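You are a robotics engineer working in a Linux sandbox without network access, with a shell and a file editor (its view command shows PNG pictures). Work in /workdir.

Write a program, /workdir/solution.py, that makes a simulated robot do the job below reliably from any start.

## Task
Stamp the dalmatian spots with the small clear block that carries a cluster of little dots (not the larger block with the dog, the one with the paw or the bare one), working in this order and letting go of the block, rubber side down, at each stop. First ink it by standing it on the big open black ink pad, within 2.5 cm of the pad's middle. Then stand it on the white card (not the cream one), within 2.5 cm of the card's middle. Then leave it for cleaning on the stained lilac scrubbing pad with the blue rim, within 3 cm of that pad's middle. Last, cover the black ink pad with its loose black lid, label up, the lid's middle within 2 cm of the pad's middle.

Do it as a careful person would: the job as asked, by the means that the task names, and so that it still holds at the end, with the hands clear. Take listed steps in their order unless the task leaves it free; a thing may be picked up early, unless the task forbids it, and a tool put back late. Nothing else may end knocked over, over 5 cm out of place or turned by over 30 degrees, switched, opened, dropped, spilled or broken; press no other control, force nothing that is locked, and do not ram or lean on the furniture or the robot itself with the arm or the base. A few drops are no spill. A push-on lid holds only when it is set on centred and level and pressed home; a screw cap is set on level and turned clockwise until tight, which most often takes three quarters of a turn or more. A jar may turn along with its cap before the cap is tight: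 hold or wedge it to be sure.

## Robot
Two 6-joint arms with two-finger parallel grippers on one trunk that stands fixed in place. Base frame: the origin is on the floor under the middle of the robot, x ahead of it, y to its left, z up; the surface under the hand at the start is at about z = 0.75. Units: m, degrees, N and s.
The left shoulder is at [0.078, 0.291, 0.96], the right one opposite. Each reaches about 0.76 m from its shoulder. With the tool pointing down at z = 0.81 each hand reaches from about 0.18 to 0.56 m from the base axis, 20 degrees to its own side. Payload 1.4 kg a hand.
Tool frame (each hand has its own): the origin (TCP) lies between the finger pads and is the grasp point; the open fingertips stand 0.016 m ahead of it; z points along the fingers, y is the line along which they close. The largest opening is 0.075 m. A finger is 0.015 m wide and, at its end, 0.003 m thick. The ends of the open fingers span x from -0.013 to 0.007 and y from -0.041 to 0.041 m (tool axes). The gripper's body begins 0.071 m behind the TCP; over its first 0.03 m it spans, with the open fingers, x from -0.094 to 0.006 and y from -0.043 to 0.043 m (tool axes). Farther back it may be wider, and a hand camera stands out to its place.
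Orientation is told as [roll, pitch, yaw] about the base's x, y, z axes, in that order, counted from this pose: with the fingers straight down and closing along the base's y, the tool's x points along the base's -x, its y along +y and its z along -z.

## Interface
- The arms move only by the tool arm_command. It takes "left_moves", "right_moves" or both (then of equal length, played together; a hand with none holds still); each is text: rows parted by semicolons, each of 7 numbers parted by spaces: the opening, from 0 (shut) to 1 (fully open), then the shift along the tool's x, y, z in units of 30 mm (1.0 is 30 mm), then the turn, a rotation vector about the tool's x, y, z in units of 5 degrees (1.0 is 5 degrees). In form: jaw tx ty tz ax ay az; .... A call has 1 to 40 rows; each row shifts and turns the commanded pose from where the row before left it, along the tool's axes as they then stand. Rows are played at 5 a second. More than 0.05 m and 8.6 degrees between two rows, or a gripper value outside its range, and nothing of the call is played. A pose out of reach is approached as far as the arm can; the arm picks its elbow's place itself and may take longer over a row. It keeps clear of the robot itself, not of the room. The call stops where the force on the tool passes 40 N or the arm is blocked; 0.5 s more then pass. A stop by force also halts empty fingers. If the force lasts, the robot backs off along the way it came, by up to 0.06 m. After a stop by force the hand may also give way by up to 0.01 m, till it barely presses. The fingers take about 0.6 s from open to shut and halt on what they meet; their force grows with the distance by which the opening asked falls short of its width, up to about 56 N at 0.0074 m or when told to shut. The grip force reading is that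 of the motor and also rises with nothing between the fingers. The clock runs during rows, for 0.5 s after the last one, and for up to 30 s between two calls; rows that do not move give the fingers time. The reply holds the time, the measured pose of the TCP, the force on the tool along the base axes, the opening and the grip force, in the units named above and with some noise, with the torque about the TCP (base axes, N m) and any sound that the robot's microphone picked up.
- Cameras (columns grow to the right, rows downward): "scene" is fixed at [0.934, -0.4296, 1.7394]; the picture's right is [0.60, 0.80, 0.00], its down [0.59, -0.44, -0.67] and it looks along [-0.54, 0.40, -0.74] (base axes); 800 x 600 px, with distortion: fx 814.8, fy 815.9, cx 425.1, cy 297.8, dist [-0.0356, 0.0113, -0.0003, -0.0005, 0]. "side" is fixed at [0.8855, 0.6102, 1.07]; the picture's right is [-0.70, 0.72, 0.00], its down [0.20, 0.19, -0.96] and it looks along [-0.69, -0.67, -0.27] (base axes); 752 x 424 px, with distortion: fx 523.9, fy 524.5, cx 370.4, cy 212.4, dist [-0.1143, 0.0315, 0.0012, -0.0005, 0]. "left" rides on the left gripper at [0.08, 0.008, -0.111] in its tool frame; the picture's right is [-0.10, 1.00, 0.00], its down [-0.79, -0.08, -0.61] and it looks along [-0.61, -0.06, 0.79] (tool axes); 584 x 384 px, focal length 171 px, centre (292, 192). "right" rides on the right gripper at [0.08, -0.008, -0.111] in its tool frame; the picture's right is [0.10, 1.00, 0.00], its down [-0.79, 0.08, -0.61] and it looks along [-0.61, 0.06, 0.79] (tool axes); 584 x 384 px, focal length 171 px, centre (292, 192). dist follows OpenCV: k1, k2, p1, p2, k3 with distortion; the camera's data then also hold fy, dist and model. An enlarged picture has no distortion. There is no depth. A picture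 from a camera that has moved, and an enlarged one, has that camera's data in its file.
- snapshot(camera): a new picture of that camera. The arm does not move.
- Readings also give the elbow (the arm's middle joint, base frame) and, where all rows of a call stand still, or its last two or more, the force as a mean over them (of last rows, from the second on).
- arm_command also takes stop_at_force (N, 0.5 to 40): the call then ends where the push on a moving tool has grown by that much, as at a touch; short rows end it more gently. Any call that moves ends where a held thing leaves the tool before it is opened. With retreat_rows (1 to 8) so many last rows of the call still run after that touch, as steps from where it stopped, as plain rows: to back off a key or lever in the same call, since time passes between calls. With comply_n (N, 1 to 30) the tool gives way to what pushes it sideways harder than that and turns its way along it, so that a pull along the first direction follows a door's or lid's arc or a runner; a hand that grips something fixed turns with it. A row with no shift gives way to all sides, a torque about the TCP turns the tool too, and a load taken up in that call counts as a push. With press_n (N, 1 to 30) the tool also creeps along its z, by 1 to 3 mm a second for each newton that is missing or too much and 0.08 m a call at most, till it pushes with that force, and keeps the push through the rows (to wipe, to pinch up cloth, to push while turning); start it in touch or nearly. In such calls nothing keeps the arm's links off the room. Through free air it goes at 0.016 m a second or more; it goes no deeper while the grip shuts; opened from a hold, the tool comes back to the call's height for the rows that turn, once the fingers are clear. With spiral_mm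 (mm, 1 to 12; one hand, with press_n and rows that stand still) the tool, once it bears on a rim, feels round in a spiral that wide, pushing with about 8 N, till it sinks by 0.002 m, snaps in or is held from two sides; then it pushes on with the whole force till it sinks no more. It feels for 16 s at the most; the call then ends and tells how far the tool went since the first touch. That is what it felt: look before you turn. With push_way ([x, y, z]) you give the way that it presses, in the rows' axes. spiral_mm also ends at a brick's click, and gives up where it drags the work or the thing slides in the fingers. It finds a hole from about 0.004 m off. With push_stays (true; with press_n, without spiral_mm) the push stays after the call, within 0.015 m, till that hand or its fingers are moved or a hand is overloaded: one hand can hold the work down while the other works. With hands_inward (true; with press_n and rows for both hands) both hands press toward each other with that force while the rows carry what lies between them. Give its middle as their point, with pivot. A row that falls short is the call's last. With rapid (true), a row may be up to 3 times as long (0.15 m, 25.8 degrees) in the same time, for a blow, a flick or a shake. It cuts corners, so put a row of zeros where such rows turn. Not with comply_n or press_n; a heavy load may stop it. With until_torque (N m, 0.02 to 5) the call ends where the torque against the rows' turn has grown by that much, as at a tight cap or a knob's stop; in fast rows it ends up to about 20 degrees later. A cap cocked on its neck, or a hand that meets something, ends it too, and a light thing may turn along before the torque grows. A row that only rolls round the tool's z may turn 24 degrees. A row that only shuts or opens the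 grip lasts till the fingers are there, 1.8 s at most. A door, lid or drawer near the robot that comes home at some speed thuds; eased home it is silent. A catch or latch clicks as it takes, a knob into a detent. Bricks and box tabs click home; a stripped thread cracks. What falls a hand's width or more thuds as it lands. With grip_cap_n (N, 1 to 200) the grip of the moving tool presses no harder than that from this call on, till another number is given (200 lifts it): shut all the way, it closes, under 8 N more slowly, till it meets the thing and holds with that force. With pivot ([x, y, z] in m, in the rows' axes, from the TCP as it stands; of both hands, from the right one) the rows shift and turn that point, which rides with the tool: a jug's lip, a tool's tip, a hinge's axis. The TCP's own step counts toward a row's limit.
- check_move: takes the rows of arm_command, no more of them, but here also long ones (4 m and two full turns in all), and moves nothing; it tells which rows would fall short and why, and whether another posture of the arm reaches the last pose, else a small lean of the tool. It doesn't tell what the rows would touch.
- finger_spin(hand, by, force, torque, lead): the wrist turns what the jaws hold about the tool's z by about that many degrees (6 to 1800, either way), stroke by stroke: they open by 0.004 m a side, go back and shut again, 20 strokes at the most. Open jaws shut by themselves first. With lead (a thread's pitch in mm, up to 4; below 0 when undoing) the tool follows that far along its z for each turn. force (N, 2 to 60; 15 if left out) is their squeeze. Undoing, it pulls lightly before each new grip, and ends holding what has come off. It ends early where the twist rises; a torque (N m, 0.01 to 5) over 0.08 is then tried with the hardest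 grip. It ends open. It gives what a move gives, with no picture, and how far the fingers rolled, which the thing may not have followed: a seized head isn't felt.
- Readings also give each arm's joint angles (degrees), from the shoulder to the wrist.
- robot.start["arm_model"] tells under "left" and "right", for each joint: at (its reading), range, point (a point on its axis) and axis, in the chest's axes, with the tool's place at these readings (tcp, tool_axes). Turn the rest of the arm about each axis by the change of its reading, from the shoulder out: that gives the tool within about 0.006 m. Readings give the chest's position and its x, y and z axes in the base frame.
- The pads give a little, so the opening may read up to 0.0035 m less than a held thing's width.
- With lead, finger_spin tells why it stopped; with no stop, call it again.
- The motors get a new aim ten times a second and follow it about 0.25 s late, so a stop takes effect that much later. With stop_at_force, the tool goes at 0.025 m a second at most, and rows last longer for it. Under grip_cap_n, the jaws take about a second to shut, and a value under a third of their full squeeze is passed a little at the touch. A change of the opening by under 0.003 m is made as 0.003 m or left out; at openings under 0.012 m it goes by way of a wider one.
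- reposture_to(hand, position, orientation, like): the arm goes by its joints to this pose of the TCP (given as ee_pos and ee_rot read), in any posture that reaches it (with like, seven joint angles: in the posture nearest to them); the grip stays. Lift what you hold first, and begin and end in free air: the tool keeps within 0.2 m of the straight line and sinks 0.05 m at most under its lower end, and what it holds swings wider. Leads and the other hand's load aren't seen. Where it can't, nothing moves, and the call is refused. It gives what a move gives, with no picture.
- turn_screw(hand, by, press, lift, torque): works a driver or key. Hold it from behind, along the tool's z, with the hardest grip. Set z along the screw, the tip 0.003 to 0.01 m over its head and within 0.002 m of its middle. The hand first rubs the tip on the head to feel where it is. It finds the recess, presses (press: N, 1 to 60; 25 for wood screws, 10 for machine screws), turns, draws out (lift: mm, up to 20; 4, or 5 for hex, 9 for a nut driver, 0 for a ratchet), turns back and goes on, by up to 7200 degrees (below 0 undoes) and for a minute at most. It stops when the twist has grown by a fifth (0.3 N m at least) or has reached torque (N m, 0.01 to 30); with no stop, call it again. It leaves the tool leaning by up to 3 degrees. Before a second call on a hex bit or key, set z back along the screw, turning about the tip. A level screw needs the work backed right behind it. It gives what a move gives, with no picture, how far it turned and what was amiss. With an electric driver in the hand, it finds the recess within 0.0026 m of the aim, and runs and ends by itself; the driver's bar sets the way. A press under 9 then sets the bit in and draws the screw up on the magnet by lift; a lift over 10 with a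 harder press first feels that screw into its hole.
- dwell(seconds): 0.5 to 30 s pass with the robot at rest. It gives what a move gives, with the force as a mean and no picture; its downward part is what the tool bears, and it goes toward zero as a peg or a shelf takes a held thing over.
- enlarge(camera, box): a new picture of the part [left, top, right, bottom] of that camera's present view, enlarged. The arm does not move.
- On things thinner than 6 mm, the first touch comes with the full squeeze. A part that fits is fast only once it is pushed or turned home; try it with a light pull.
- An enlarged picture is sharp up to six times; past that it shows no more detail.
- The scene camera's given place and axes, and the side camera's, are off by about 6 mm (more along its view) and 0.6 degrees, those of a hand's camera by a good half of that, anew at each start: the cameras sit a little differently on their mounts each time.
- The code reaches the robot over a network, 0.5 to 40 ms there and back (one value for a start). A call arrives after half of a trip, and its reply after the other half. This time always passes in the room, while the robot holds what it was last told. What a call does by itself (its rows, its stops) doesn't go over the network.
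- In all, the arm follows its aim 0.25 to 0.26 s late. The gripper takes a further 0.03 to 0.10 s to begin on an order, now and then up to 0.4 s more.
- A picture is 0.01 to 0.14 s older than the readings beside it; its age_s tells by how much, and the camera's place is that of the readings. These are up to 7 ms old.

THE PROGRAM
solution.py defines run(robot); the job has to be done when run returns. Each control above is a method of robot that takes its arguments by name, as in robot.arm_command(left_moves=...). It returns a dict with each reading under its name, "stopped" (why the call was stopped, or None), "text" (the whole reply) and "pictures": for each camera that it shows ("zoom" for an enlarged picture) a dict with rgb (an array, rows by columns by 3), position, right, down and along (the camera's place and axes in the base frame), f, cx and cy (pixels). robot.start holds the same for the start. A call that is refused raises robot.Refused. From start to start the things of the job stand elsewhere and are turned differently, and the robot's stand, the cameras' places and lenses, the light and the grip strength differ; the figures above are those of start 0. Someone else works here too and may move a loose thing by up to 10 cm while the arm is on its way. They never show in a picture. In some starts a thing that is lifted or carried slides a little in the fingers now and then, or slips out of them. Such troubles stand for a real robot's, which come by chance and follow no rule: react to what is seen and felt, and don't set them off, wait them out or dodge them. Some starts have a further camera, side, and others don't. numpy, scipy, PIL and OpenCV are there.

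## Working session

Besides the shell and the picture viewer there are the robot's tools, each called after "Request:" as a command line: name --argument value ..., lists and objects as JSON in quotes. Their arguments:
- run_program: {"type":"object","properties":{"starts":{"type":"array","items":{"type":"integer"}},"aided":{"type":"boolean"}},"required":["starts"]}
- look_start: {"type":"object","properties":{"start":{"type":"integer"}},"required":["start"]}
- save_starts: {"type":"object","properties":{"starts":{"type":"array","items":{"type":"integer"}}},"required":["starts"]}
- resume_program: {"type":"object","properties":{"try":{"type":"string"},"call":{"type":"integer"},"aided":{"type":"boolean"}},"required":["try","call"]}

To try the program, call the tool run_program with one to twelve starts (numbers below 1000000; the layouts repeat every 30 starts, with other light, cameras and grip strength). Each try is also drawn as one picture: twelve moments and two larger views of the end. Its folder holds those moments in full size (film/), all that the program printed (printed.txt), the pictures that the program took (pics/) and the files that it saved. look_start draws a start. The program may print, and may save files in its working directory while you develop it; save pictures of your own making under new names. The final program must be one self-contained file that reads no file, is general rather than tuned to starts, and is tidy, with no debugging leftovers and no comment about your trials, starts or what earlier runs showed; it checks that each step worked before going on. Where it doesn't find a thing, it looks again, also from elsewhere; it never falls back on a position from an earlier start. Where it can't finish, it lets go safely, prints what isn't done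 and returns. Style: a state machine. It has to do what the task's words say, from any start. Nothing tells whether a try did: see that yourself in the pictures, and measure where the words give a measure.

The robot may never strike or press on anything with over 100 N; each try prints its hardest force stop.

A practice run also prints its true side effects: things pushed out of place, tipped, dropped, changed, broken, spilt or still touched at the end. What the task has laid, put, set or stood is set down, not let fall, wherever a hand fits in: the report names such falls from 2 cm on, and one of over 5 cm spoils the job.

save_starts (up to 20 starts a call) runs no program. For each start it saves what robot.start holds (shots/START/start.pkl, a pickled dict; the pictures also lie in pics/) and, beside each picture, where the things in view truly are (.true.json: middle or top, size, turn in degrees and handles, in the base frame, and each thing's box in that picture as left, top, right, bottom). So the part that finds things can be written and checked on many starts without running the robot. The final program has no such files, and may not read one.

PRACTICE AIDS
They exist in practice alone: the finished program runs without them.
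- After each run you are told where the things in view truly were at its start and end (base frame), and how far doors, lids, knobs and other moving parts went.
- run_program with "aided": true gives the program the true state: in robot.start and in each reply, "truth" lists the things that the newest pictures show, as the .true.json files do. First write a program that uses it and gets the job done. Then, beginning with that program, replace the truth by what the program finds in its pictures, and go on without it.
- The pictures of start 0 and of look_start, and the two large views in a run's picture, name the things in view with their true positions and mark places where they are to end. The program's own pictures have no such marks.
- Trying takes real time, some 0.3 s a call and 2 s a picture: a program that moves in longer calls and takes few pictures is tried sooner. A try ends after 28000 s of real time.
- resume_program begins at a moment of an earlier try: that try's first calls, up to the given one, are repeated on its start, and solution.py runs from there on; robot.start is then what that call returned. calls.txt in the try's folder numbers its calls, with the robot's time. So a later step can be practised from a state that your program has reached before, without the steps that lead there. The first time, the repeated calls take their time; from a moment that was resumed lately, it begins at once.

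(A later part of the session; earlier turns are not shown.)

Request:
run_program --starts '[2,5,10,14,15,19]' --aided true

```text
start 2: the program ran to its end; ended at 194 s after 192 calls; force stops 0; side effects: none; picture: runs/009_start2/film.png
truly, at the start (base frame, m): small acrylic block middle [0.669, -0.127, 0.762], turned -93.0 degrees; black ink pad middle [0.519, -0.019, 0.757], turned 107.0 degrees; white card scrap middle [0.633, 0.06, 0.75], its own corners [[0.591, 0.115, 0.75], [0.591, 0.007, 0.75], [0.675, 0.006, 0.75], [0.675, 0.114, 0.75]], 100% lying open; stamp scrubbing pad middle [0.422, 0.226, 0.757], turned -74.0 degrees; black ink pad lid middle [0.31, -0.191, 0.755], turned -90.0 degrees; dog stamp middle [0.722, -0.052, 0.769], turned -90.0 degrees; large acrylic block middle [0.723, -0.053, 0.758], turned 90.0 degrees; bowl stamp middle [0.694, -0.365, 0.756], turned -90.0 degrees; stamp case lid middle [0.719, -0.365, 0.766], turned to -0.0 degrees (shut 0.0, open 178.0)
truly, at the end (base frame, m): small acrylic block middle [0.422, 0.226, 0.776], turned -13.0 degrees; black ink pad middle [0.519, -0.017, 0.757], turned 107.0 degrees; white card scrap middle [0.633, 0.06, 0.75], its own corners [[0.591, 0.114, 0.75], [0.591, 0.006, 0.75], [0.675, 0.006, 0.75], [0.675, 0.114, 0.75]], 100% lying open; stamp scrubbing pad middle [0.423, 0.226, 0.757], turned -74.0 degrees; black ink pad lid middle [0.519, -0.013, 0.765], turned -72.0 degrees; stamping platform lid middle [0.595, 0.49, 0.764], turned to -0.3 degrees (shut 0.0, open 180.0); stamping platform middle [0.599, 0.49, 0.759], turned -90.0 degrees; woof word stamp middle [0.615, 0.485, 0.76], turned 90.0 degrees; bowl stamp middle [0.694, -0.365,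 0.756], turned -90.0 degrees; mister pump head middle [0.7, -0.525, 0.861], slid to -0.0 (shut 0.0, open 0.005)
truly, parts that move: stamp case lid turns from 0 (shut) to 178 (open) degrees: -0 at the start, -0 to -0 on the way, -0 at the end; stamping platform lid turns from 0 (shut) to 180 (open) degrees: -0.3 at the start, -0.3 to -0.3 on the way, -0.3 at the end; mister pump head slides from 0 (shut) to 5 (open) mm: -0 at the start, -0 to -0 on the way, -0 at the end

start 5: the program ran to its end; ended at 174 s after 168 calls; force stops 0; side effects: none; picture: runs/009_start5/film.png
truly, at the start (base frame, m): small acrylic block middle [0.576, -0.078, 0.762], turned 47.0 degrees; black ink pad middle [0.534, -0.177, 0.757], turned 89.0 degrees; white card scrap middle [0.633, 0.06, 0.75], its own corners [[0.591, 0.115, 0.75], [0.591, 0.007, 0.75], [0.675, 0.006, 0.75], [0.675, 0.114, 0.75]], 100% lying open; stamp scrubbing pad middle [0.414, 0.229, 0.757], turned -10.0 degrees; black ink pad lid middle [0.439, -0.109, 0.755], turned -90.0 degrees
truly, at the end (base frame, m): small acrylic block middle [0.416, 0.229, 0.775], turned 80.0 degrees; black ink pad middle [0.537, -0.175, 0.757], turned 89.0 degrees; white card scrap middle [0.633, 0.055, 0.75], its own corners [[0.59, 0.109, 0.75], [0.591, 0.001, 0.75], [0.675, 0.002, 0.75], [0.674, 0.11, 0.75]], 100% lying open; stamp scrubbing pad middle [0.42, 0.228, 0.757], turned -10.0 degrees; black ink pad lid middle [0.537, -0.172, 0.765], turned 87.0 degrees; stamping platform lid middle [0.595, 0.49, 0.764], turned to -0.3 degrees (shut 0.0, open 180.0); stamping platform middle [0.599, 0.49, 0.759], turned -90.0 degrees; woof word stamp middle [0.615, 0.485, 0.76], turned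 90.0 degrees; bowl stamp middle [0.694, -0.365, 0.756], turned -90.0 degrees; mister pump head middle [0.7, -0.525, 0.861], slid to -0.0 (shut 0.0, open 0.005)
truly, parts that move: stamping platform lid turns from 0 (shut) to 180 (open) degrees: -0.3 at the start, -0.3 to -0.3 on the way, -0.3 at the end; stamp case lid turns from 0 (shut) to 178 (open) degrees: -0 at the start, -0 to -0 on the way, -0 at the end; mister pump head slides from 0 (shut) to 5 (open) mm: -0 at the start, -0 to -0 on the way, -0 at the end

start 10: the program ran to its end; ended at 143 s after 142 calls; force stops 0; side effects: none; picture: runs/009_start10/film.png
truly, at the start (base frame, m): small acrylic block middle [0.478, 0.048, 0.762], turned -113.0 degrees; black ink pad middle [0.366, -0.047, 0.757], turned 177.0 degrees; white card scrap middle [0.533, 0.16, 0.75], its own corners [[0.491, 0.215, 0.75], [0.491, 0.107, 0.75], [0.575, 0.106, 0.75], [0.575, 0.214, 0.75]], 100% lying open; stamp scrubbing pad middle [0.212, 0.315, 0.757], turned 26.0 degrees; black ink pad lid middle [0.323, -0.147, 0.755], turned -90.0 degrees; dog stamp middle [0.622, 0.048, 0.769], turned -90.0 degrees; large acrylic block middle [0.623, 0.047, 0.758], turned 90.0 degrees
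truly, at the end (base frame, m): small acrylic block middle [0.212, 0.315, 0.776], turned -176.0 degrees; black ink pad middle [0.367, -0.047, 0.757], turned 177.0 degrees; white card scrap middle [0.533, 0.161, 0.75], its own corners [[0.49, 0.214, 0.75], [0.492, 0.106, 0.75], [0.576, 0.108, 0.75], [0.574, 0.216, 0.75]], 100% lying open; stamp scrubbing pad middle [0.212, 0.315, 0.757], turned 26.0 degrees; black ink pad lid middle [0.366, -0.046, 0.765], turned 176.0 degrees; mister pump head middle [0.6, -0.425, 0.861], slid to -0.0 (shut 0.0, open 0.005); heat tool switch middle [0.533, -0.551, 0.806], slid to 0.0 (shut 0.0, open 0.014); stamp cleaner mister middle [0.6, -0.425, 0.799], turned -90.0 degrees; heat tool middle [0.522, -0.55, 0.775], turned -90.0 degrees; stamping platform lid middle [0.495, 0.59, 0.764], turned to -0.3 degrees (shut 0.0, open 180.0); stamp case lid middle [0.619, -0.265, 0.766], turned to -0.0 degrees (shut 0.0, open 178.0); stamping platform middle [0.499, 0.59, 0.759], turned -90.0 degrees; woof word stamp middle [0.515, 0.585, 0.76], turned 90.0 degrees; stamp case middle [0.617, -0.265, 0.754], turned -90.0 degrees; heart stamp middle [0.638, -0.305, 0.756], turned -90.0 degrees; sponge middle [0.48, -0.645, 0.766]
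truly, parts that move: stamping platform lid turns from 0 (shut) to 180 (open) degrees: -0.3 at the start, -0.3 to -0.3 on the way, -0.3 at the end; mister pump head slides from 0 (shut) to 5 (open) mm: -0 at the start, -0 to -0 on the way, -0 at the end; heat tool switch slides from 0 (shut) to 14 (open) mm: 0 at the start, 0 to 0 on the way, 0 at the end; stamp case lid turns from 0 (shut) to 178 (open) degrees: -0 at the start, -0 to -0 on the way, -0 at the end

start 14: the program ran to its end; ended at 221 s after 223 calls; force stops 0; side effects: none; picture: runs/009_start14/film.png
truly, at the start (base frame, m): small acrylic block middle [0.527, -0.028, 0.762], turned 50.0 degrees; black ink pad middle [0.4, -0.091, 0.757], turned -40.0 degrees; white card scrap middle [0.533, 0.061, 0.75], its own corners [[0.491, 0.115, 0.75], [0.491, 0.007, 0.75], [0.575, 0.006, 0.75], [0.575, 0.114, 0.75]], 100% lying open; stamp scrubbing pad middle [0.367, 0.219, 0.757], turned -166.0 degrees; black ink pad lid middle [0.322, -0.33, 0.755], turned -90.0 degrees; bowl stamp middle [0.594, -0.365, 0.756], turned -90.0 degrees; dog stamp middle [0.622, -0.051, 0.769], turned -90.0 degrees; large acrylic block middle [0.623, -0.053, 0.758], turned 90.0 degrees; stamp case lid middle [0.619, -0.365, 0.766], turned to -0.0 degrees (shut 0.0, open 178.0); bone stamp middle [0.64, -0.323, 0.756], turned -90.0 degrees; stamp case middle [0.617, -0.365, 0.754], turned -90.0 degrees; heart stamp middle [0.638, -0.405, 0.756], turned -90.0 degrees; stamping platform lid middle [0.495, 0.49, 0.764], turned to -0.3 degrees (shut 0.0, open 180.0); woof word stamp middle [0.515, 0.485, 0.76], turned 90.0 degrees; stamping platform middle [0.499, 0.49, 0.759], turned -90.0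 degrees; mister pump head middle [0.6, -0.525, 0.861], slid to -0.0 (shut 0.0, open 0.005)
truly, at the end (base frame, m): small acrylic block middle [0.366, 0.221, 0.776], turned 75.0 degrees; black ink pad middle [0.401, -0.091, 0.757], turned -40.0 degrees; white card scrap middle [0.532, 0.058, 0.75], its own corners [[0.49, 0.112, 0.75], [0.489, 0.004, 0.75], [0.573, 0.004, 0.75], [0.574, 0.112, 0.75]], 100% lying open; stamp scrubbing pad middle [0.368, 0.219, 0.757], turned -166.0 degrees; black ink pad lid middle [0.399, -0.09, 0.765], turned -41.0 degrees; stamping platform lid middle [0.495, 0.49, 0.764], turned to -0.3 degrees (shut 0.0, open 180.0); stamping platform middle [0.499, 0.49, 0.759], turned -90.0 degrees; woof word stamp middle [0.515, 0.485, 0.76], turned 90.0 degrees; bowl stamp middle [0.594, -0.365, 0.756], turned -90.0 degrees; mister pump head middle [0.6, -0.525, 0.861], slid to -0.0 (shut 0.0, open 0.005); stamp case lid middle [0.619, -0.365, 0.766], turned to -0.0 degrees (shut 0.0, open 178.0); stamp case middle [0.617, -0.365, 0.754], turned -90.0 degrees; stamp cleaner mister middle [0.6, -0.525, 0.799], turned -90.0 degrees; bone stamp middle [0.64, -0.323, 0.756], turned -90.0 degrees; heart stamp middle [0.638, -0.405, 0.756], turned -90.0 degrees; heat tool switch middle [0.533, -0.651, 0.806], slid to 0.0 (shut 0.0, open 0.014)
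truly, parts that move: stamp case lid turns from 0 (shut) to 178 (open) degrees: -0 at the start, -0 to -0 on the way, -0 at the end; stamping platform lid turns from 0 (shut) to 180 (open) degrees: -0.3 at the start, -0.3 to -0.3 on the way, -0.3 at the end; mister pump head slides from 0 (shut) to 5 (open) mm: -0 at the start, -0 to -0 on the way, -0 at the end; heat tool switch slides from 0 (shut) to 14 (open) mm: 0 at the start, 0 to 0 on the way, 0 at the end

start 15: the program ran to its end; ended at 314 s after 284 calls; force stops 0; side effects: none; picture: runs/009_start15/film.png
truly, at the start (base frame, m): small acrylic block middle [0.609, -0.075, 0.762], turned -65.0 degrees; black ink pad middle [0.488, -0.18, 0.757], turned 105.0 degrees; white card scrap middle [0.633, 0.111, 0.75], its own corners [[0.591, 0.165, 0.75], [0.591, 0.057, 0.75], [0.675, 0.056, 0.75], [0.675, 0.164, 0.75]], 100% lying open; stamp scrubbing pad middle [0.372, 0.202, 0.757], turned 169.0 degrees; black ink pad lid middle [0.334, -0.222, 0.755], turned -90.0 degrees
truly, at the end (base frame, m): small acrylic block middle [0.371, 0.203, 0.776], turned -56.0 degrees; black ink pad middle [0.489, -0.18, 0.757], turned 104.0 degrees; white card scrap middle [0.637, 0.11, 0.75], its own corners [[0.598, 0.167, 0.75], [0.591, 0.059, 0.75], [0.675, 0.053, 0.75], [0.682, 0.161, 0.75]], 100% lying open; stamp scrubbing pad middle [0.373, 0.202, 0.757], turned 169.0 degrees; black ink pad lid middle [0.489, -0.182, 0.765], turned -76.0 degrees; stamping platform lid middle [0.595, 0.54, 0.764], turned to -0.3 degrees (shut 0.0, open 180.0); stamping platform middle [0.599, 0.54, 0.759], turned -90.0 degrees; woof word stamp middle [0.615, 0.535, 0.76], turned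 90.0 degrees; mister pump head middle [0.7, -0.475, 0.861], slid to -0.0 (shut 0.0, open 0.005); heat tool switch middle [0.633, -0.601, 0.806], slid to 0.0 (shut 0.0, open 0.014)
truly, parts that move: stamping platform lid turns from 0 (shut) to 180 (open) degrees: -0.3 at the start, -0.3 to -0.3 on the way, -0.3 at the end; mister pump head slides from 0 (shut) to 5 (open) mm: -0 at the start, -0 to -0 on the way, -0 at the end; heat tool switch slides from 0 (shut) to 14 (open) mm: 0 at the start, 0 to 0 on the way, 0 at the end; stamp case lid turns from 0 (shut) to 178 (open) degrees: -0 at the start, -0 to -0 on the way, -0 at the end

start 19: the program ran to its end; ended at 162 s after 156 calls; force stops 0; side effects: none; picture: runs/009_start19/film.png
truly, at the start (base frame, m): small acrylic block middle [0.524, -0.017, 0.762], turned -129.0 degrees; black ink pad middle [0.405, -0.008, 0.757], turned -94.0 degrees; white card scrap middle [0.533, 0.11, 0.75], its own corners [[0.491, 0.165, 0.75], [0.491, 0.057, 0.75], [0.575, 0.056, 0.75], [0.575, 0.164, 0.75]], 100% lying open; stamp scrubbing pad middle [0.376, 0.272, 0.757], turned 31.0 degrees; black ink pad lid middle [0.245, -0.242, 0.755], turned -90.0 degrees; dog stamp middle [0.622, -0.002, 0.769], turned -90.0 degrees; large acrylic block middle [0.623, -0.003, 0.758], turned 90.0 degrees; bowl stamp middle [0.594, -0.315, 0.756], turned -90.0 degrees; stamp case lid middle [0.619, -0.315, 0.766], turned to -0.0 degrees (shut 0.0, open 178.0); bone stamp middle [0.64, -0.273, 0.756], turned -90.0 degrees; stamp case middle [0.617, -0.315, 0.754], turned -90.0 degrees; stamping platform lid middle [0.495, 0.54, 0.764], turned to -0.3 degrees (shut 0.0, open 180.0); woof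 word stamp middle [0.515, 0.535, 0.76], turned 90.0 degrees; stamping platform middle [0.499, 0.54, 0.759], turned -90.0 degrees; brown ink pad lid middle [0.772, 0.162, 0.768], turned -57.0 degrees; brown ink pad middle [0.772, 0.162, 0.76], turned -57.0 degrees
truly, at the end (base frame, m): small acrylic block middle [0.374, 0.273, 0.776], turned -97.0 degrees; black ink pad middle [0.407, -0.004, 0.757], turned -94.0 degrees; white card scrap middle [0.53, 0.112, 0.75], its own corners [[0.489, 0.167, 0.75], [0.488, 0.059, 0.75], [0.572, 0.058, 0.75], [0.573, 0.166, 0.75]], 100% lying open; stamp scrubbing pad middle [0.377, 0.272, 0.757], turned 31.0 degrees; black ink pad lid middle [0.406, -0.005, 0.762], turned -94.0 degrees; mister pump head middle [0.6, -0.475, 0.861], slid to -0.0 (shut 0.0, open 0.005); stamping platform lid middle [0.495, 0.54, 0.764], turned to -0.3 degrees (shut 0.0, open 180.0); stamping platform middle [0.499, 0.54, 0.759], turned -90.0 degrees; woof word stamp middle [0.515, 0.535, 0.76], turned 90.0 degrees; bowl stamp middle [0.594, -0.315, 0.756], turned -90.0 degrees; stamp cleaner mister middle [0.6, -0.475, 0.799], turned -90.0 degrees; stamp case lid middle [0.619, -0.315, 0.766], turned to -0.0 degrees (shut 0.0, open 178.0); heat tool switch middle [0.533, -0.601, 0.806], slid to 0.0 (shut 0.0, open 0.014); stamp case middle [0.617, -0.315, 0.754], turned -90.0 degrees; heat tool middle [0.522, -0.6, 0.775], turned -90.0 degrees; heart stamp middle [0.638, -0.355, 0.756], turned -90.0 degrees
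truly, parts that move: stamp case lid turns from 0 (shut) to 178 (open) degrees: -0 at the start, -0 to -0 on the way, -0 at the end; stamping platform lid turns from 0 (shut) to 180 (open) degrees: -0.3 at the start, -0.3 to -0.3 on the way, -0.3 at the end; mister pump head slides from 0 (shut) to 5 (open) mm: -0 at the start, -0 to -0 on the way, -0 at the end; heat tool switch slides from 0 (shut) to 14 (open) mm: 0 at the start, 0 to 0 on the way, 0 at the end
```

```bash
cd /workdir; for s in 2 5 10 14 15 19; do echo == $s; cat runs/009_start$s/printed.txt; grep -E "STATE" runs/009_start$s/dev.txt | awk '{for(i=1;i<=NF;i++) if($i=="STATE"){printf "%s%s ", $(i+1), ($(i+2)=="RAISED"?"!":"")}} END{print ""}'; done
```

```text
== 2
survey plan search plan approach grasp carry set_down verify plan approach grasp carry set_down verify plan approach grasp carry set_down verify plan approach grasp carry set_down verify plan approach grasp carry set_down verify plan review plan 
== 5
survey plan search plan approach grasp carry set_down verify plan approach grasp carry set_down verify plan approach grasp carry set_down verify plan approach grasp carry set_down verify plan review plan 
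== 10
survey plan search plan approach grasp carry set_down verify plan approach grasp carry set_down verify plan approach grasp carry set_down verify plan approach grasp carry set_down verify plan review plan 
== 14
survey plan search plan approach grasp carry set_down verify plan approach grasp carry set_down verify plan approach grasp plan search plan approach grasp carry set_down verify plan approach plan approach grasp carry set_down verify plan review plan approach plan review plan 
== 15
survey plan search plan approach grasp carry set_down verify plan approach grasp carry set_down verify plan search plan approach grasp carry set_down verify plan approach grasp carry set_down verify plan review plan 
== 19
survey plan search plan approach grasp carry set_down verify plan approach grasp carry set_down verify plan approach grasp carry set_down verify plan approach drag plan approach grasp carry set_down verify plan review plan 
```

View /workdir/runs/009_start15/film.png

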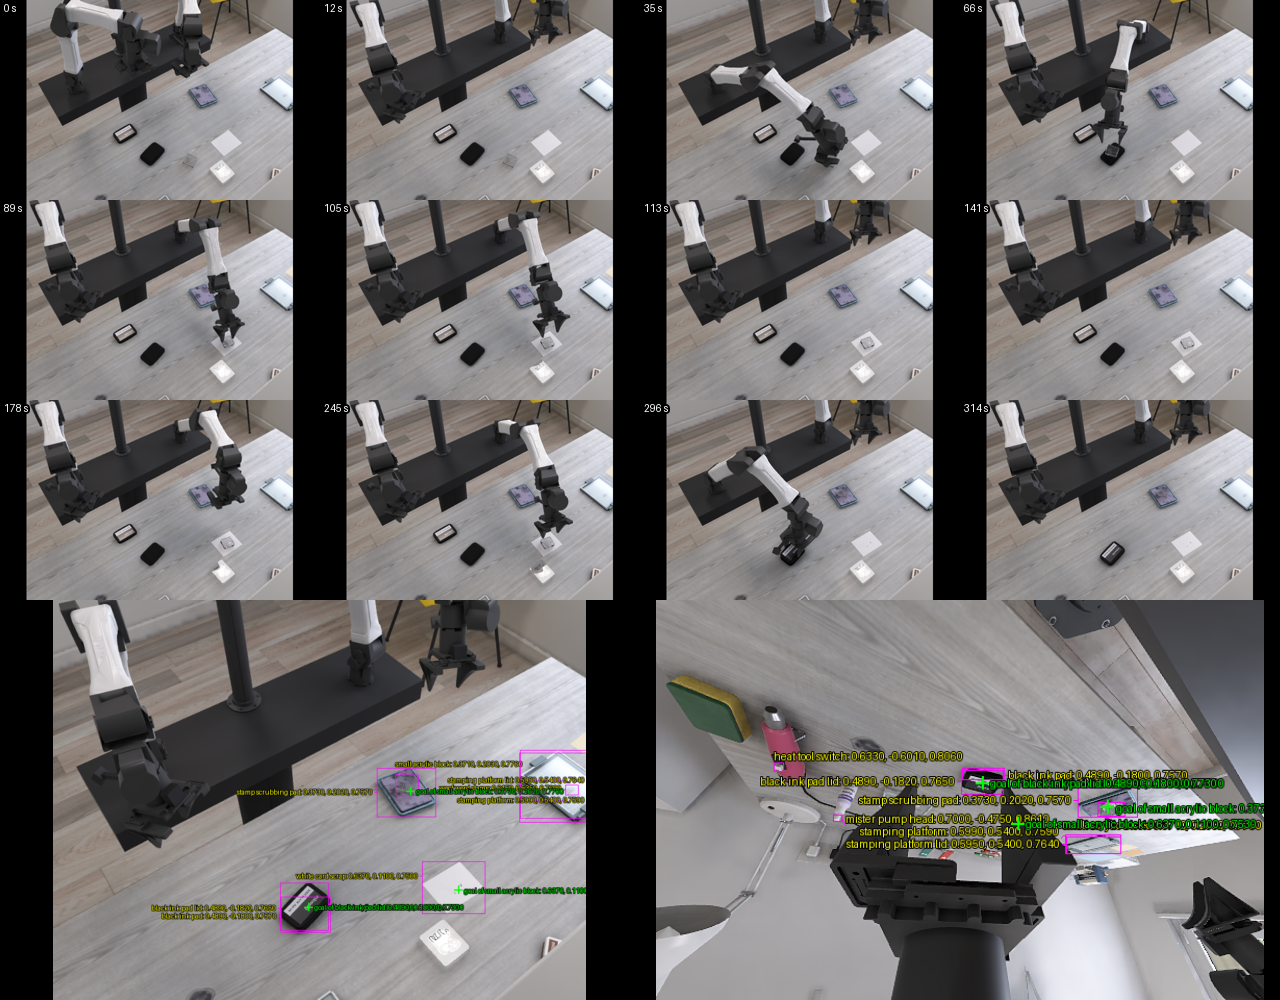

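```bash
cd /workdir; grep -nE "STATE|view|patt|TRUTH" runs/009_start15/dev.txt | cut -c1-190 | awk -F'[][]' '{split($2,a," "); if(a[1]>=76 && a[1]<=235) print}' | awk 'NR<34 || /True|STATE/' | head -60
```

```text
94:[ 76  85.8]    view 47 left card True pad -1.9 -1.1 0.6 | lid -2.4 -1.9 -0.1 | scrub -2.7 0.2 -0.2 | card -1.3 -0.4 -0.3 | block -147.4 -292.2 -40.0
106:[ 88 101.7] STATE set_down -> verify pad -1.9 -1.1 0.6 | lid -2.4 -1.9 -0.1 | scrub -2.7 0.2 -0.2 | card -5.0 0.6 3.1 | block -2.2 -0.1 -1.4
107:[ 88 101.7]    TRUTH pad [0.489, -0.18, 0.757] 104.0 0 lid [0.334, -0.222, 0.755] -90.0 0 scrub [0.372, 0.202, 0.757] 169.0 0 card [0.637, 0.11, 0.75] None None block [0.64, 0.108, 0.762
108:[ 89 101.7]    view 48 left block None pad -1.9 -1.1 0.6 | lid -2.4 -1.9 -0.1 | scrub -2.7 0.2 -0.2 | card -2.5 -0.9 0.2 | block -2.2 -0.1 -1.4
109:[ 90 101.7]    patt 50 left block  False 2 0 
110:[ 91 101.7]    view 51 scene block None pad -2.1 -0.9 0.5 | lid -2.3 -1.9 -0.1 | scrub -2.7 0.3 -0.2 | card -2.5 -0.9 0.2 | block -2.2 -0.1 -1.4
111:[ 92 101.7]    patt 53 scene block  False 2 0 
112:[ 93 101.7]    view 54 right block None pad -2.1 -0.9 0.5 | lid -2.6 -1.9 -0.1 | scrub -2.8 0.3 -0.2 | card -2.7 -0.9 0.2 | block -2.2 -0.1 -1.4
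113:[ 94 101.7]    view 56 side block None pad -2.1 -0.9 0.5 | lid -2.5 -1.9 -0.1 | scrub -2.7 0.2 -0.2 | card -1.4 0.0 0.1 | block -2.2 -0.1 -1.4
114:[ 95 101.7]    patt 58 side block  False 2 0 
115:[ 96 101.7]    view 59 left card True pad -2.1 -0.9 0.5 | lid -2.5 -1.9 -0.1 | scrub -2.7 0.2 -0.2 | card -1.4 0.0 0.0
116:[ 96 101.7] STATE verify -> plan pad -2.1 -0.9 0.5 | lid -2.5 -1.9 -0.1 | scrub -2.7 0.2 -0.2 | card -1.4 0.0 0.0
117:[ 96 101.7] STATE plan -> search pad -2.1 -0.9 0.5 | lid -2.5 -1.9 -0.1 | scrub -2.7 0.2 -0.2 | card -1.4 0.0 0.0
118:[ 97 101.7]    view 60 left None None pad -2.1 -0.9 0.5 | lid -2.5 -1.9 -0.1 | scrub -2.7 0.2 -0.2 | card -1.4 0.0 0.0
119:[ 98 101.7]    view 61 scene None None pad -2.2 -0.9 0.5 | lid -2.5 -1.9 -0.1 | scrub -2.7 0.3 -0.2 | card -1.4 0.0 0.0
120:[100 101.7]    patt 63 left block  False 2 0 
121:[102 101.7]    patt 65 scene block  False 2 0 
124:[105 112.4]    view 66 scene None None pad -2.2 -0.9 0.5 | lid -2.5 -1.9 -0.1 | scrub -2.7 0.3 -0.2 | card -1.4 0.1 0.0
125:[106 112.4]    view 67 left None None pad 0.1 -3.2 0.8 | lid -2.4 -2.1 -0.1 | scrub -2.6 0.1 -0.2 | card -1.4 -0.1 0.0
126:[107 112.4]    view 68 right None None pad -1.0 -1.2 0.5 | lid -2.5 -2.1 -0.1 | scrub -2.7 0.1 -0.2 | card -1.4 -0.0 0.0
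127:[108 112.4]    view 69 side None None pad -1.7 -1.6 0.5 | lid -2.6 -2.1 -0.1 | scrub -2.6 0.0 -0.2 | card -1.4 -0.1 0.0
128:[110 112.4]    patt 71 scene block  False 2 0 
129:[111 112.4]    patt 72 scene block  False 2 0 
130:[112 112.4]    patt 73 scene block  False 2 0 
131:[113 112.4]    patt 74 scene block  False 2 0 
132:[114 112.4]    patt 75 scene block  False 2 0 
133:[115 112.4]    patt 76 scene block  False 2 0.38 
134:[116 112.4]    patt 77 scene block  False 2 0 
135:[117 112.4]    patt 78 scene block  False 2 0 
136:[118 112.4]    patt 79 scene block  False 2 0 
137:[119 112.4]    patt 80 scene block  False 2 0.43 
138:[120 112.4]    patt 81 scene block  False 2 0 
139:[121 112.4]    patt 82 scene block  False 2 0 
210:[203 239.0]    patt 152 left block  True 0 0.69 pad -1.3 -1.7 0.5 | lid -2.3 -2.4 -0.1 | scrub -2.5 -0.1 -0.2 | card -1.4 -0.2 -0.1
211:[203 239.0] STATE search -> plan pad -1.3 -1.7 0.5 | lid -2.3 -2.4 -0.1 | scrub -2.5 -0.1 -0.2 | card -1.4 -0.2 -0.1 | block -2.4 0.0 -1.0
212:[203 239.0] STATE plan -> approach pad -1.3 -1.7 0.5 | lid -2.3 -2.4 -0.1 | scrub -2.5 -0.1 -0.2 | card -1.4 -0.2 -0.1 | block -2.4 0.0 -1.0
222:[211 244.5] STATE approach -> grasp pad -1.8 -1.7 0.5 | lid -2.6 -2.5 -0.1 | scrub -2.7 -0.2 -0.2 | card -1.4 -0.4 -0.1 | block -2.3 -0.2 -1.0
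238:[225 258.8] STATE grasp -> carry pad -2.0 -1.6 0.4 | lid -2.7 -2.5 -0.1 | scrub -2.7 -0.2 -0.2 | card -1.2 -1.0 0.2 | block -2.3 -0.3 -1.0
243:[229 265.7]    view 175 left scrub True pad -2.0 -1.5 0.4 | lid -2.7 -2.3 -0.1 | scrub -2.7 -0.1 -0.2 | card -3.5 0.4 0.7 | block 268.7 -93.2 41.0
244:[229 265.7] STATE carry -> set_down pad -2.0 -1.5 0.4 | lid -2.7 -2.3 -0.1 | scrub -2.7 -0.1 -0.2 | card -3.5 0.4 0.7 | block 268.7 -93.2 41.0
248:[232 268.6]    view 176 left scrub True pad -2.0 -1.5 0.4 | lid -2.7 -2.4 -0.1 | scrub -2.7 -0.1 -0.2 | card -4.4 0.8 0.7 | block 267.7 -95.2 41.0
```

```bash
cd /workdir; grep -E "STATE|view|patt|TRUTH" runs/009_start14/dev.txt | cut -c1-210 | awk -F'[][]' '{split($2,a," "); if(a[1]>=84) print}' | grep -vE "view .* (block|lid) None" | head -90
```

```text
[ 85  98.1]    patt 62 right block  True 2 0.9 pad 5.9 1.3 -0.2 | lid 3.5 -1.9 -0.0 | scrub 5.5 5.1 -0.1 | card 5.7 1.4 -0.3 | block 5.5 0.4 1.0
[ 86  98.1]    view 63 right pad True pad 6.0 1.3 -0.2 | lid 3.5 -1.9 -0.1 | scrub 5.5 5.2 -0.1 | card 5.6 1.3 -0.3 | block 5.6 0.4 1.0
[ 86  98.1] STATE verify -> plan pad 6.0 1.3 -0.2 | lid 3.5 -1.9 -0.1 | scrub 5.5 5.2 -0.1 | card 5.6 1.3 -0.3 | block 5.6 0.4 1.0
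[ 86  98.1] STATE plan -> approach pad 6.0 1.3 -0.2 | lid 3.5 -1.9 -0.1 | scrub 5.5 5.2 -0.1 | card 5.6 1.3 -0.3 | block 5.6 0.4 1.0
[ 90 106.2]    patt 66 left block  True 2 0.92 pad 5.2 2.4 -0.1 | lid 3.1 -1.0 -0.0 | scrub 4.7 5.8 -0.0 | card 4.9 2.2 -0.3 | block 4.8 2.0 -1.0
[ 90 106.2] STATE approach -> grasp pad 5.2 2.4 -0.1 | lid 3.1 -1.0 -0.0 | scrub 4.7 5.8 -0.0 | card 4.9 2.2 -0.3 | block 4.8 2.0 -1.0
[ 93 109.0]    patt 69 left block  True 2 0.92 pad 5.0 2.3 -0.0 | lid 3.2 -1.0 -0.0 | scrub 4.6 5.8 -0.0 | card 4.8 2.1 -0.3 | block 4.5 1.9 -1.0
[ 97 116.0] STATE grasp -> carry pad 5.0 2.3 -0.0 | lid 3.2 -1.0 -0.0 | scrub 4.6 5.8 -0.0 | card 4.8 2.1 -0.3 | block 4.5 1.9 -1.0
[ 97 116.0]    TRUTH pad [0.401, -0.091, 0.757] -40.0 0 lid [0.322, -0.33, 0.755] -90.0 0 scrub [0.367, 0.219, 0.757] -166.0 0 card [0.533, 0.061, 0.75] None None block [0.4, -0.089, 0.776] 35.0 0
[100 120.7]    view 70 left card True pad 4.1 1.6 -0.4 | lid 2.9 -0.8 0.0 | scrub 4.0 5.9 0.0 | card 4.4 2.5 -0.3 | block -124.0 -147.0 -25.9
[100 120.7] STATE carry -> set_down pad 4.1 1.6 -0.4 | lid 2.9 -0.8 0.0 | scrub 4.0 5.9 0.0 | card 4.4 2.5 -0.3 | block -124.0 -147.0 -25.9
[100 120.7]    TRUTH pad [0.401, -0.091, 0.757] -40.0 0 lid [0.322, -0.33, 0.755] -90.0 0 scrub [0.367, 0.219, 0.757] -166.0 0 card [0.533, 0.061, 0.75] None None block [0.528, 0.06, 0.796] 60.0 0
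[103 123.5]    view 71 left card True pad 3.9 1.4 -0.5 | lid 2.9 -0.8 0.0 | scrub 4.0 5.9 0.0 | card 4.3 2.5 -0.3 | block -129.0 -149.0 -25.9
[108 130.5] STATE set_down -> verify pad 3.9 1.4 -0.5 | lid 2.9 -0.8 0.0 | scrub 4.0 5.9 0.0 | card 2.8 3.0 0.3 | block 4.7 2.1 -0.3
[108 130.5]    TRUTH pad [0.401, -0.091, 0.757] -40.0 0 lid [0.322, -0.33, 0.755] -90.0 0 scrub [0.367, 0.219, 0.757] -166.0 0 card [0.535, 0.06, 0.75] None None block [0.533, 0.061, 0.762] 60.0 1
[110 130.5]    patt 74 left block  False 2 0 
[112 130.5]    patt 77 scene block  True 0 0.67 pad 4.0 2.2 -0.3 | lid 3.0 -0.8 0.0 | scrub 4.1 6.0 0.0 | card 4.4 2.4 0.2 | block 3.5 1.5 0.0
[113 130.5]    view 78 left card True pad 3.9 2.2 -0.3 | lid 3.0 -0.8 0.0 | scrub 4.1 6.0 0.0 | card 4.5 2.5 0.2 | block 3.6 1.5 0.0
[113 130.5] STATE verify -> plan pad 3.9 2.2 -0.3 | lid 3.0 -0.8 0.0 | scrub 4.1 6.0 0.0 | card 4.5 2.5 0.2 | block 3.6 1.5 0.0
[113 130.5] STATE plan -> approach pad 3.9 2.2 -0.3 | lid 3.0 -0.8 0.0 | scrub 4.1 6.0 0.0 | card 4.5 2.5 0.2 | block 3.6 1.5 0.0
[116 133.1]    patt 81 left block  False 2 0 
[118 133.1]    patt 84 scene block  True 0 0.7 pad 4.0 2.2 -0.3 | lid 3.1 -0.9 0.0 | scrub 4.2 5.9 0.0 | card 4.7 2.5 0.2 | block 3.7 1.5 0.0
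[118 133.1] STATE approach -> grasp pad 4.0 2.2 -0.3 | lid 3.1 -0.9 0.0 | scrub 4.2 5.9 0.0 | card 4.7 2.5 0.2 | block 3.7 1.5 0.0
[121 135.9]    patt 87 left block  False 2 0 
[123 135.9]    patt 90 scene block  False 2 0 
[126 139.5] STATE grasp -> plan pad 4.4 2.3 -0.2 | lid 3.4 -0.9 0.0 | scrub 4.5 6.2 0.0 | card 5.2 2.5 0.2
[126 139.5]    TRUTH pad [0.401, -0.091, 0.757] -40.0 0 lid [0.322, -0.33, 0.755] -90.0 0 scrub [0.367, 0.219, 0.757] -166.0 0 card [0.535, 0.06, 0.75] None None block [0.533, 0.061, 0.762] 60.0 1
[126 139.5] STATE plan -> search pad 4.4 2.3 -0.2 | lid 3.4 -0.9 0.0 | scrub 4.5 6.2 0.0 | card 5.2 2.5 0.2
[127 139.5]    view 95 left None None pad 4.4 2.3 -0.3 | lid 3.4 -0.9 0.0 | scrub 4.5 6.2 0.0 | card 5.1 2.6 0.2
[128 139.5]    view 96 scene None None pad 4.5 2.3 -0.2 | lid 3.4 -0.9 0.0 | scrub 4.6 6.1 0.0 | card 5.2 2.6 0.2
[130 139.5]    patt 98 left block  False 2 0 
[132 139.5]    patt 100 scene block  True 0 0.69 pad 4.5 2.3 -0.2 | lid 3.4 -0.9 0.0 | scrub 4.6 6.1 0.0 | card 5.2 2.6 0.2
[132 139.5] STATE search -> plan pad 4.5 2.3 -0.2 | lid 3.4 -0.9 0.0 | scrub 4.6 6.1 0.0 | card 5.2 2.6 0.2 | block 4.1 1.6 0.0
[132 139.5] STATE plan -> approach pad 4.5 2.3 -0.2 | lid 3.4 -0.9 0.0 | scrub 4.6 6.1 0.0 | card 5.2 2.6 0.2 | block 4.1 1.6 0.0
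[135 143.9]    patt 103 left block  False 2 0 
[137 143.9]    patt 106 scene block  True 0 0.7 pad 4.5 2.3 -0.2 | lid 3.5 -0.9 0.0 | scrub 4.6 6.1 0.0 | card 5.2 2.7 0.2 | block 4.2 1.6 0.0
[137 143.9] STATE approach -> grasp pad 4.5 2.3 -0.2 | lid 3.5 -0.9 0.0 | scrub 4.6 6.1 0.0 | card 5.2 2.7 0.2 | block 4.2 1.6 0.0
[140 146.8]    patt 109 left block  False 2 0 
[142 146.8]    patt 112 scene block  False 2 0 
[148 155.4] STATE grasp -> carry pad 4.7 2.4 -0.2 | lid 3.6 -1.0 0.0 | scrub 4.7 6.2 0.0 | card 6.9 5.7 -0.4 | block 5.4 3.7 -0.0
[148 155.4]    TRUTH pad [0.401, -0.091, 0.757] -40.0 0 lid [0.322, -0.33, 0.755] -90.0 0 scrub [0.367, 0.219, 0.757] -166.0 0 card [0.533, 0.057, 0.75] None None block [0.532, 0.059, 0.762] 60.0 2
[151 160.5]    view 117 left scrub True pad 4.8 2.3 -0.3 | lid 3.7 -1.0 -0.0 | scrub 4.9 6.1 -0.1 | card 8.6 4.6 0.1 | block 173.6 -157.4 -14.0
[151 160.5] STATE carry -> set_down pad 4.8 2.3 -0.3 | lid 3.7 -1.0 -0.0 | scrub 4.9 6.1 -0.1 | card 8.6 4.6 0.1 | block 173.6 -157.4 -14.0
[151 160.5]    TRUTH pad [0.401, -0.091, 0.757] -40.0 0 lid [0.322, -0.33, 0.755] -90.0 0 scrub [0.367, 0.219, 0.757] -166.0 0 card [0.532, 0.058, 0.75] None None block [0.364, 0.22, 0.795] 74.0 2
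[153 161.9]    view 118 left scrub True pad 4.8 2.3 -0.3 | lid 3.7 -1.0 -0.0 | scrub 4.9 6.0 -0.1 | card 8.6 4.5 0.1 | block 172.5 -159.5 -15.0
[158 169.4] STATE set_down -> verify pad 4.8 2.3 -0.3 | lid 3.7 -1.0 -0.0 | scrub 3.9 6.0 -0.1 | card 8.6 4.5 0.1 | block 4.0 5.4 -1.0
[158 169.4]    TRUTH pad [0.401, -0.091, 0.757] -40.0 0 lid [0.322, -0.33, 0.755] -90.0 0 scrub [0.368, 0.219, 0.757] -166.0 0 card [0.532, 0.058, 0.75] None None block [0.366, 0.221, 0.776] 75.0 0
[160 169.4]    patt 121 left block  True 0 0.95 pad 4.9 2.2 -0.3 | lid 3.7 -1.0 0.0 | scrub 4.5 5.1 -0.3 | card 6.2 4.3 0.2 | block 2.2 6.0 0.0
[161 169.4]    view 122 left scrub True pad 4.9 2.3 -0.4 | lid 3.7 -1.0 0.0 | scrub 4.4 5.0 -0.3 | card 5.9 4.2 0.2 | block 2.1 5.9 0.0
[161 169.4] STATE verify -> plan pad 4.9 2.3 -0.4 | lid 3.7 -1.0 0.0 | scrub 4.4 5.0 -0.3 | card 5.9 4.2 0.2 | block 2.1 5.9 0.0
[161 169.4] STATE plan -> approach pad 4.9 2.3 -0.4 | lid 3.7 -1.0 0.0 | scrub 4.4 5.0 -0.3 | card 5.9 4.2 0.2 | block 2.1 5.9 0.0
[164 177.2]    view 123 right lid True pad 4.8 2.3 -0.4 | lid 4.7 -1.4 0.1 | scrub 4.4 5.0 -0.3 | card 5.8 4.2 0.2 | block 2.0 5.9 0.0
[164 177.2] STATE approach -> plan pad 4.8 2.3 -0.4 | lid 4.7 -1.4 0.1 | scrub 4.4 5.0 -0.3 | card 5.8 4.2 0.2 | block 2.0 5.9 0.0
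[164 177.2] STATE plan -> approach pad 4.8 2.3 -0.4 | lid 4.7 -1.4 0.1 | scrub 4.4 5.0 -0.3 | card 5.8 4.2 0.2 | block 2.0 5.9 0.0
[166 178.8]    view 124 right lid True pad 4.8 2.3 -0.4 | lid 4.8 -1.2 0.3 | scrub 4.2 5.0 -0.3 | card 5.7 4.3 0.2 | block 1.9 5.9 0.0
[166 178.8] STATE approach -> grasp pad 4.8 2.3 -0.4 | lid 4.8 -1.2 0.3 | scrub 4.2 5.0 -0.3 | card 5.7 4.3 0.2 | block 1.9 5.9 0.0
[168 180.6]    view 125 right lid True pad 4.7 2.3 -0.3 | lid 4.9 -0.5 0.4 | scrub 4.1 5.0 -0.3 | card 5.6 4.3 0.2 | block 1.8 5.9 0.0
[173 187.8] STATE grasp -> carry pad 4.7 2.3 -0.3 | lid 6.9 -0.5 0.4 | scrub 4.1 5.0 -0.3 | card 5.6 4.3 0.2 | block 1.8 5.9 0.0
[173 187.8]    TRUTH pad [0.401, -0.091, 0.757] -40.0 0 lid [0.267, -0.324, 0.756] -89.0 0 scrub [0.368, 0.219, 0.757] -166.0 0 card [0.532, 0.058, 0.75] None None block [0.366, 0.221, 0.776] 75.0 0
[176 193.2]    view 126 right pad None pad 4.7 2.2 -0.3 | lid -126.7 -234.4 -47.6 | scrub 4.2 4.8 -0.3 | card 5.4 4.1 0.2 | block 1.9 5.7 0.0
[177 193.2]    view 127 scene pad True pad 4.7 2.1 -0.4 | lid -126.7 -234.4 -47.6 | scrub 4.4 4.8 -0.3 | card 5.5 4.0 0.2 | block 2.1 5.7 0.0
[177 193.2] STATE carry -> set_down pad 4.7 2.1 -0.4 | lid -126.7 -234.4 -47.6 | scrub 4.4 4.8 -0.3 | card 5.5 4.0 0.2 | block 2.1 5.7 0.0
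[177 193.2]    TRUTH pad [0.401, -0.091, 0.757] -40.0 0 lid [0.401, -0.09, 0.787] -41.0 1 scrub [0.368, 0.219, 0.757] -166.0 0 card [0.532, 0.058, 0.75] None None block [0.366, 0.221, 0.776] 75.0 0
[180 194.9]    patt 129 right lid held True 0 0.96 pad 4.7 2.1 -0.4 | lid 8.8 -0.2 -0.0 | scrub 4.4 4.8 -0.3 | card 5.5 4.0 0.2 | block 2.1 5.7 0.0
[181 194.9]    view 130 right pad None pad 4.7 2.0 -0.4 | lid 8.0 1.1 0.3 | scrub 4.5 4.7 -0.3 | card 5.7 3.8 0.3 | block 2.1 5.6 -0.0
[182 194.9]    view 131 scene pad True pad 4.6 2.0 -0.4 | lid 7.9 1.1 0.3 | scrub 4.4 4.7 -0.3 | card 5.7 3.8 0.3 | block 2.1 5.6 -0.0
[187 202.3] STATE set_down -> verify pad 4.6 2.0 -0.4 | lid 7.1 2.1 0.6 | scrub 4.4 4.7 -0.3 | card 5.7 3.8 0.3 | block 2.1 5.6 -0.0
[187 202.3]    TRUTH pad [0.401, -0.091, 0.757] -40.0 0 lid [0.399, -0.09, 0.765] -41.0 3 scrub [0.368, 0.219, 0.757] -166.0 0 card [0.532, 0.058, 0.75] None None block [0.366, 0.221, 0.776] 75.0 0
[189 202.3]    patt 134 right lid  True 0 0.95 pad 4.6 2.0 -0.4 | lid 7.1 0.9 -0.0 | scrub 4.5 4.7 -0.3 | card 5.7 3.7 0.3 | block 2.1 5.5 -0.0
[190 202.3]    view 135 right pad None pad 4.7 1.9 -0.4 | lid 7.2 1.1 -0.0 | scrub 4.5 4.6 -0.3 | card 5.7 3.6 0.3 | block 2.1 5.5 -0.0
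[191 202.3]    view 136 scene pad None pad 4.6 1.9 -0.4 | lid 7.2 1.1 -0.0 | scrub 4.4 4.7 -0.3 | card 5.6 3.6 0.3 | block 2.1 5.5 -0.0
[192 202.3]    view 137 left pad None pad 4.6 2.0 -0.4 | lid 6.9 1.2 0.0 | scrub 4.5 4.7 -0.3 | card 5.2 3.8 0.3 | block 2.1 5.5 -0.0
[193 202.3]    view 138 side pad None pad 4.8 1.8 -0.4 | lid 7.3 0.7 -0.0 | scrub 4.7 4.4 -0.3 | card 5.8 3.2 0.3 | block 2.3 5.3 -0.0
[193 202.3] STATE verify -> plan pad 4.8 1.8 -0.4 | lid 7.3 0.7 -0.0 | scrub 4.7 4.4 -0.3 | card 5.8 3.2 0.3 | block 2.3 5.3 -0.0
[193 202.3] STATE plan -> review pad 4.8 1.8 -0.4 | lid 7.3 0.7 -0.0 | scrub 4.7 4.4 -0.3 | card 5.8 3.2 0.3 | block 2.3 5.3 -0.0
[197 207.9]    patt 141 right block  False 2 0 
[200 207.9]    patt 146 left block  True 0 0.97 pad 4.9 1.8 -0.4 | lid 7.2 0.3 -0.0 | scrub 4.8 4.4 -0.3 | card 5.7 2.8 0.3 | block 3.0 5.8 -1.0
[201 207.9]    view 147 right scrub True pad 4.9 1.9 -0.4 | lid 7.2 0.3 -0.0 | scrub 4.9 4.4 -0.4 | card 5.7 2.8 0.3 | block 3.0 5.9 -1.0
[203 207.9]    patt 150 right lid  True 0 0.96 pad 4.9 1.9 -0.4 | lid -14.4 -22.5 3.0 | scrub 4.9 4.4 -0.4 | card 5.7 2.8 0.3 | block 3.1 5.9 -1.0
[204 207.9]    view 151 right pad None pad 4.9 1.9 -0.4 | lid -14.6 -22.7 3.0 | scrub 4.9 4.5 -0.4 | card 5.7 2.8 0.3 | block 3.1 5.9 -1.0
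[205 207.9]    view 152 scene pad None pad 4.8 2.0 -0.4 | lid -14.6 -22.8 3.0 | scrub 4.9 4.4 -0.4 | card 5.7 2.6 0.3 | block 3.1 5.9 -1.0
[206 207.9]    view 153 left pad True pad 3.7 3.2 -0.6 | lid -14.6 -22.8 3.0 | scrub 4.8 4.4 -0.4 | card 5.6 2.6 0.3 | block 3.0 5.9 -1.0
[206 207.9] STATE review -> plan pad 3.7 3.2 -0.6 | lid -14.6 -22.8 3.0 | scrub 4.8 4.4 -0.4 | card 5.6 2.6 0.3 | block 3.0 5.9 -1.0
[206 207.9]    TRUTH pad [0.401, -0.091, 0.757] -40.0 0 lid [0.399, -0.09, 0.765] -41.0 3 scrub [0.368, 0.219, 0.757] -166.0 0 card [0.532, 0.058, 0.75] None None block [0.366, 0.221, 0.776] 75.0 0
[206 207.9] STATE plan -> approach pad 3.7 3.2 -0.6 | lid -14.6 -22.8 3.0 | scrub 4.8 4.4 -0.4 | card 5.6 2.6 0.3 | block 3.0 5.9 -1.0
[209 213.6]    patt 156 right lid  True 0 0.95 pad 3.7 3.2 -0.6 | lid 8.2 1.2 0.0 | scrub 4.9 4.3 -0.4 | card 5.7 2.6 0.2 | block 3.0 5.9 -1.0
[209 213.6] STATE approach -> plan pad 3.7 3.2 -0.6 | lid 8.2 1.2 0.0 | scrub 4.9 4.3 -0.4 | card 5.7 2.6 0.2 | block 3.0 5.9 -1.0
[209 213.6] STATE plan -> review pad 3.7 3.2 -0.6 | lid 8.2 1.2 0.0 | scrub 4.9 4.3 -0.4 | card 5.7 2.6 0.2 | block 3.0 5.9 -1.0
[213 218.5]    patt 159 right block  False 2 0 
[216 218.5]    patt 164 left block  True 0 0.97 pad 3.6 3.2 -0.7 | lid 8.2 1.1 -0.0 | scrub 4.9 4.3 -0.4 | card 5.6 2.5 0.2 | block 3.0 5.9 -1.0
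```

```bash
cd /workdir; python dev/views.py 009_start14 raw 74 77 87 ; cp view/m0.png view/m1.png; python dev/views.py 009_start15 raw 50 53 152; python - <<'E'
import cv2,numpy as np
a=cv2.imread('/workdir/view/m1.png');b=cv2.imread('/workdir/view/m0.png');w=min(a.shape[1],b.shape[1])
cv2.imwrite('/workdir/view/m2.png',np.vstack([a[:,:w],b[:,:w]]))
E
cat dev/t_pat.py
```

```text
from views import *
import time
np.set_printoptions(precision=1,suppress=True,linewidth=200)
def scores(v,w,name,c,span,t,held=None):
    o=[]
    for P in S.PATTERNS[name]:
        F=S.PatternFinder(v,name,P);l0=held or w.level(name,c);r=[]
        for rough in F.matches(c,span,l0,np.radians(np.arange(0,360,6))):
            lev=held or w.level(name,rough)
            for p in F.matches(rough,.003+2*abs(lev-l0),lev,rough[2]+np.radians(np.arange(-5,5.1,1)))[:1]:
                e=p-tpose(t);ok=np.hypot(*e[:2])<.008 and abs(S.wrap(e[2],np.pi))<.15
                r.append(f"{F.likeness(p,lev):.2f}"+('*' if ok else '')+('' if name!='block' or F.has_edges(p,lev) else '-'))
        o.append(' '.join(r))
    return ' | '.join(o)
if __name__=='__main__':
  for run in sys.argv[1:]:
    V=load_views(run)
    for k,d in enumerate(V):
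        if 'dots' not in d: continue
        v,w,arms=rebuild(d);c,span=d['dots'][:2];name=d.get('thing','block');t=d['truth'].get(NM[name])
        print(run[4:],k,d['name'],d['step'],name,scores(v,w,name,c,span,t,d.get('held')))
```

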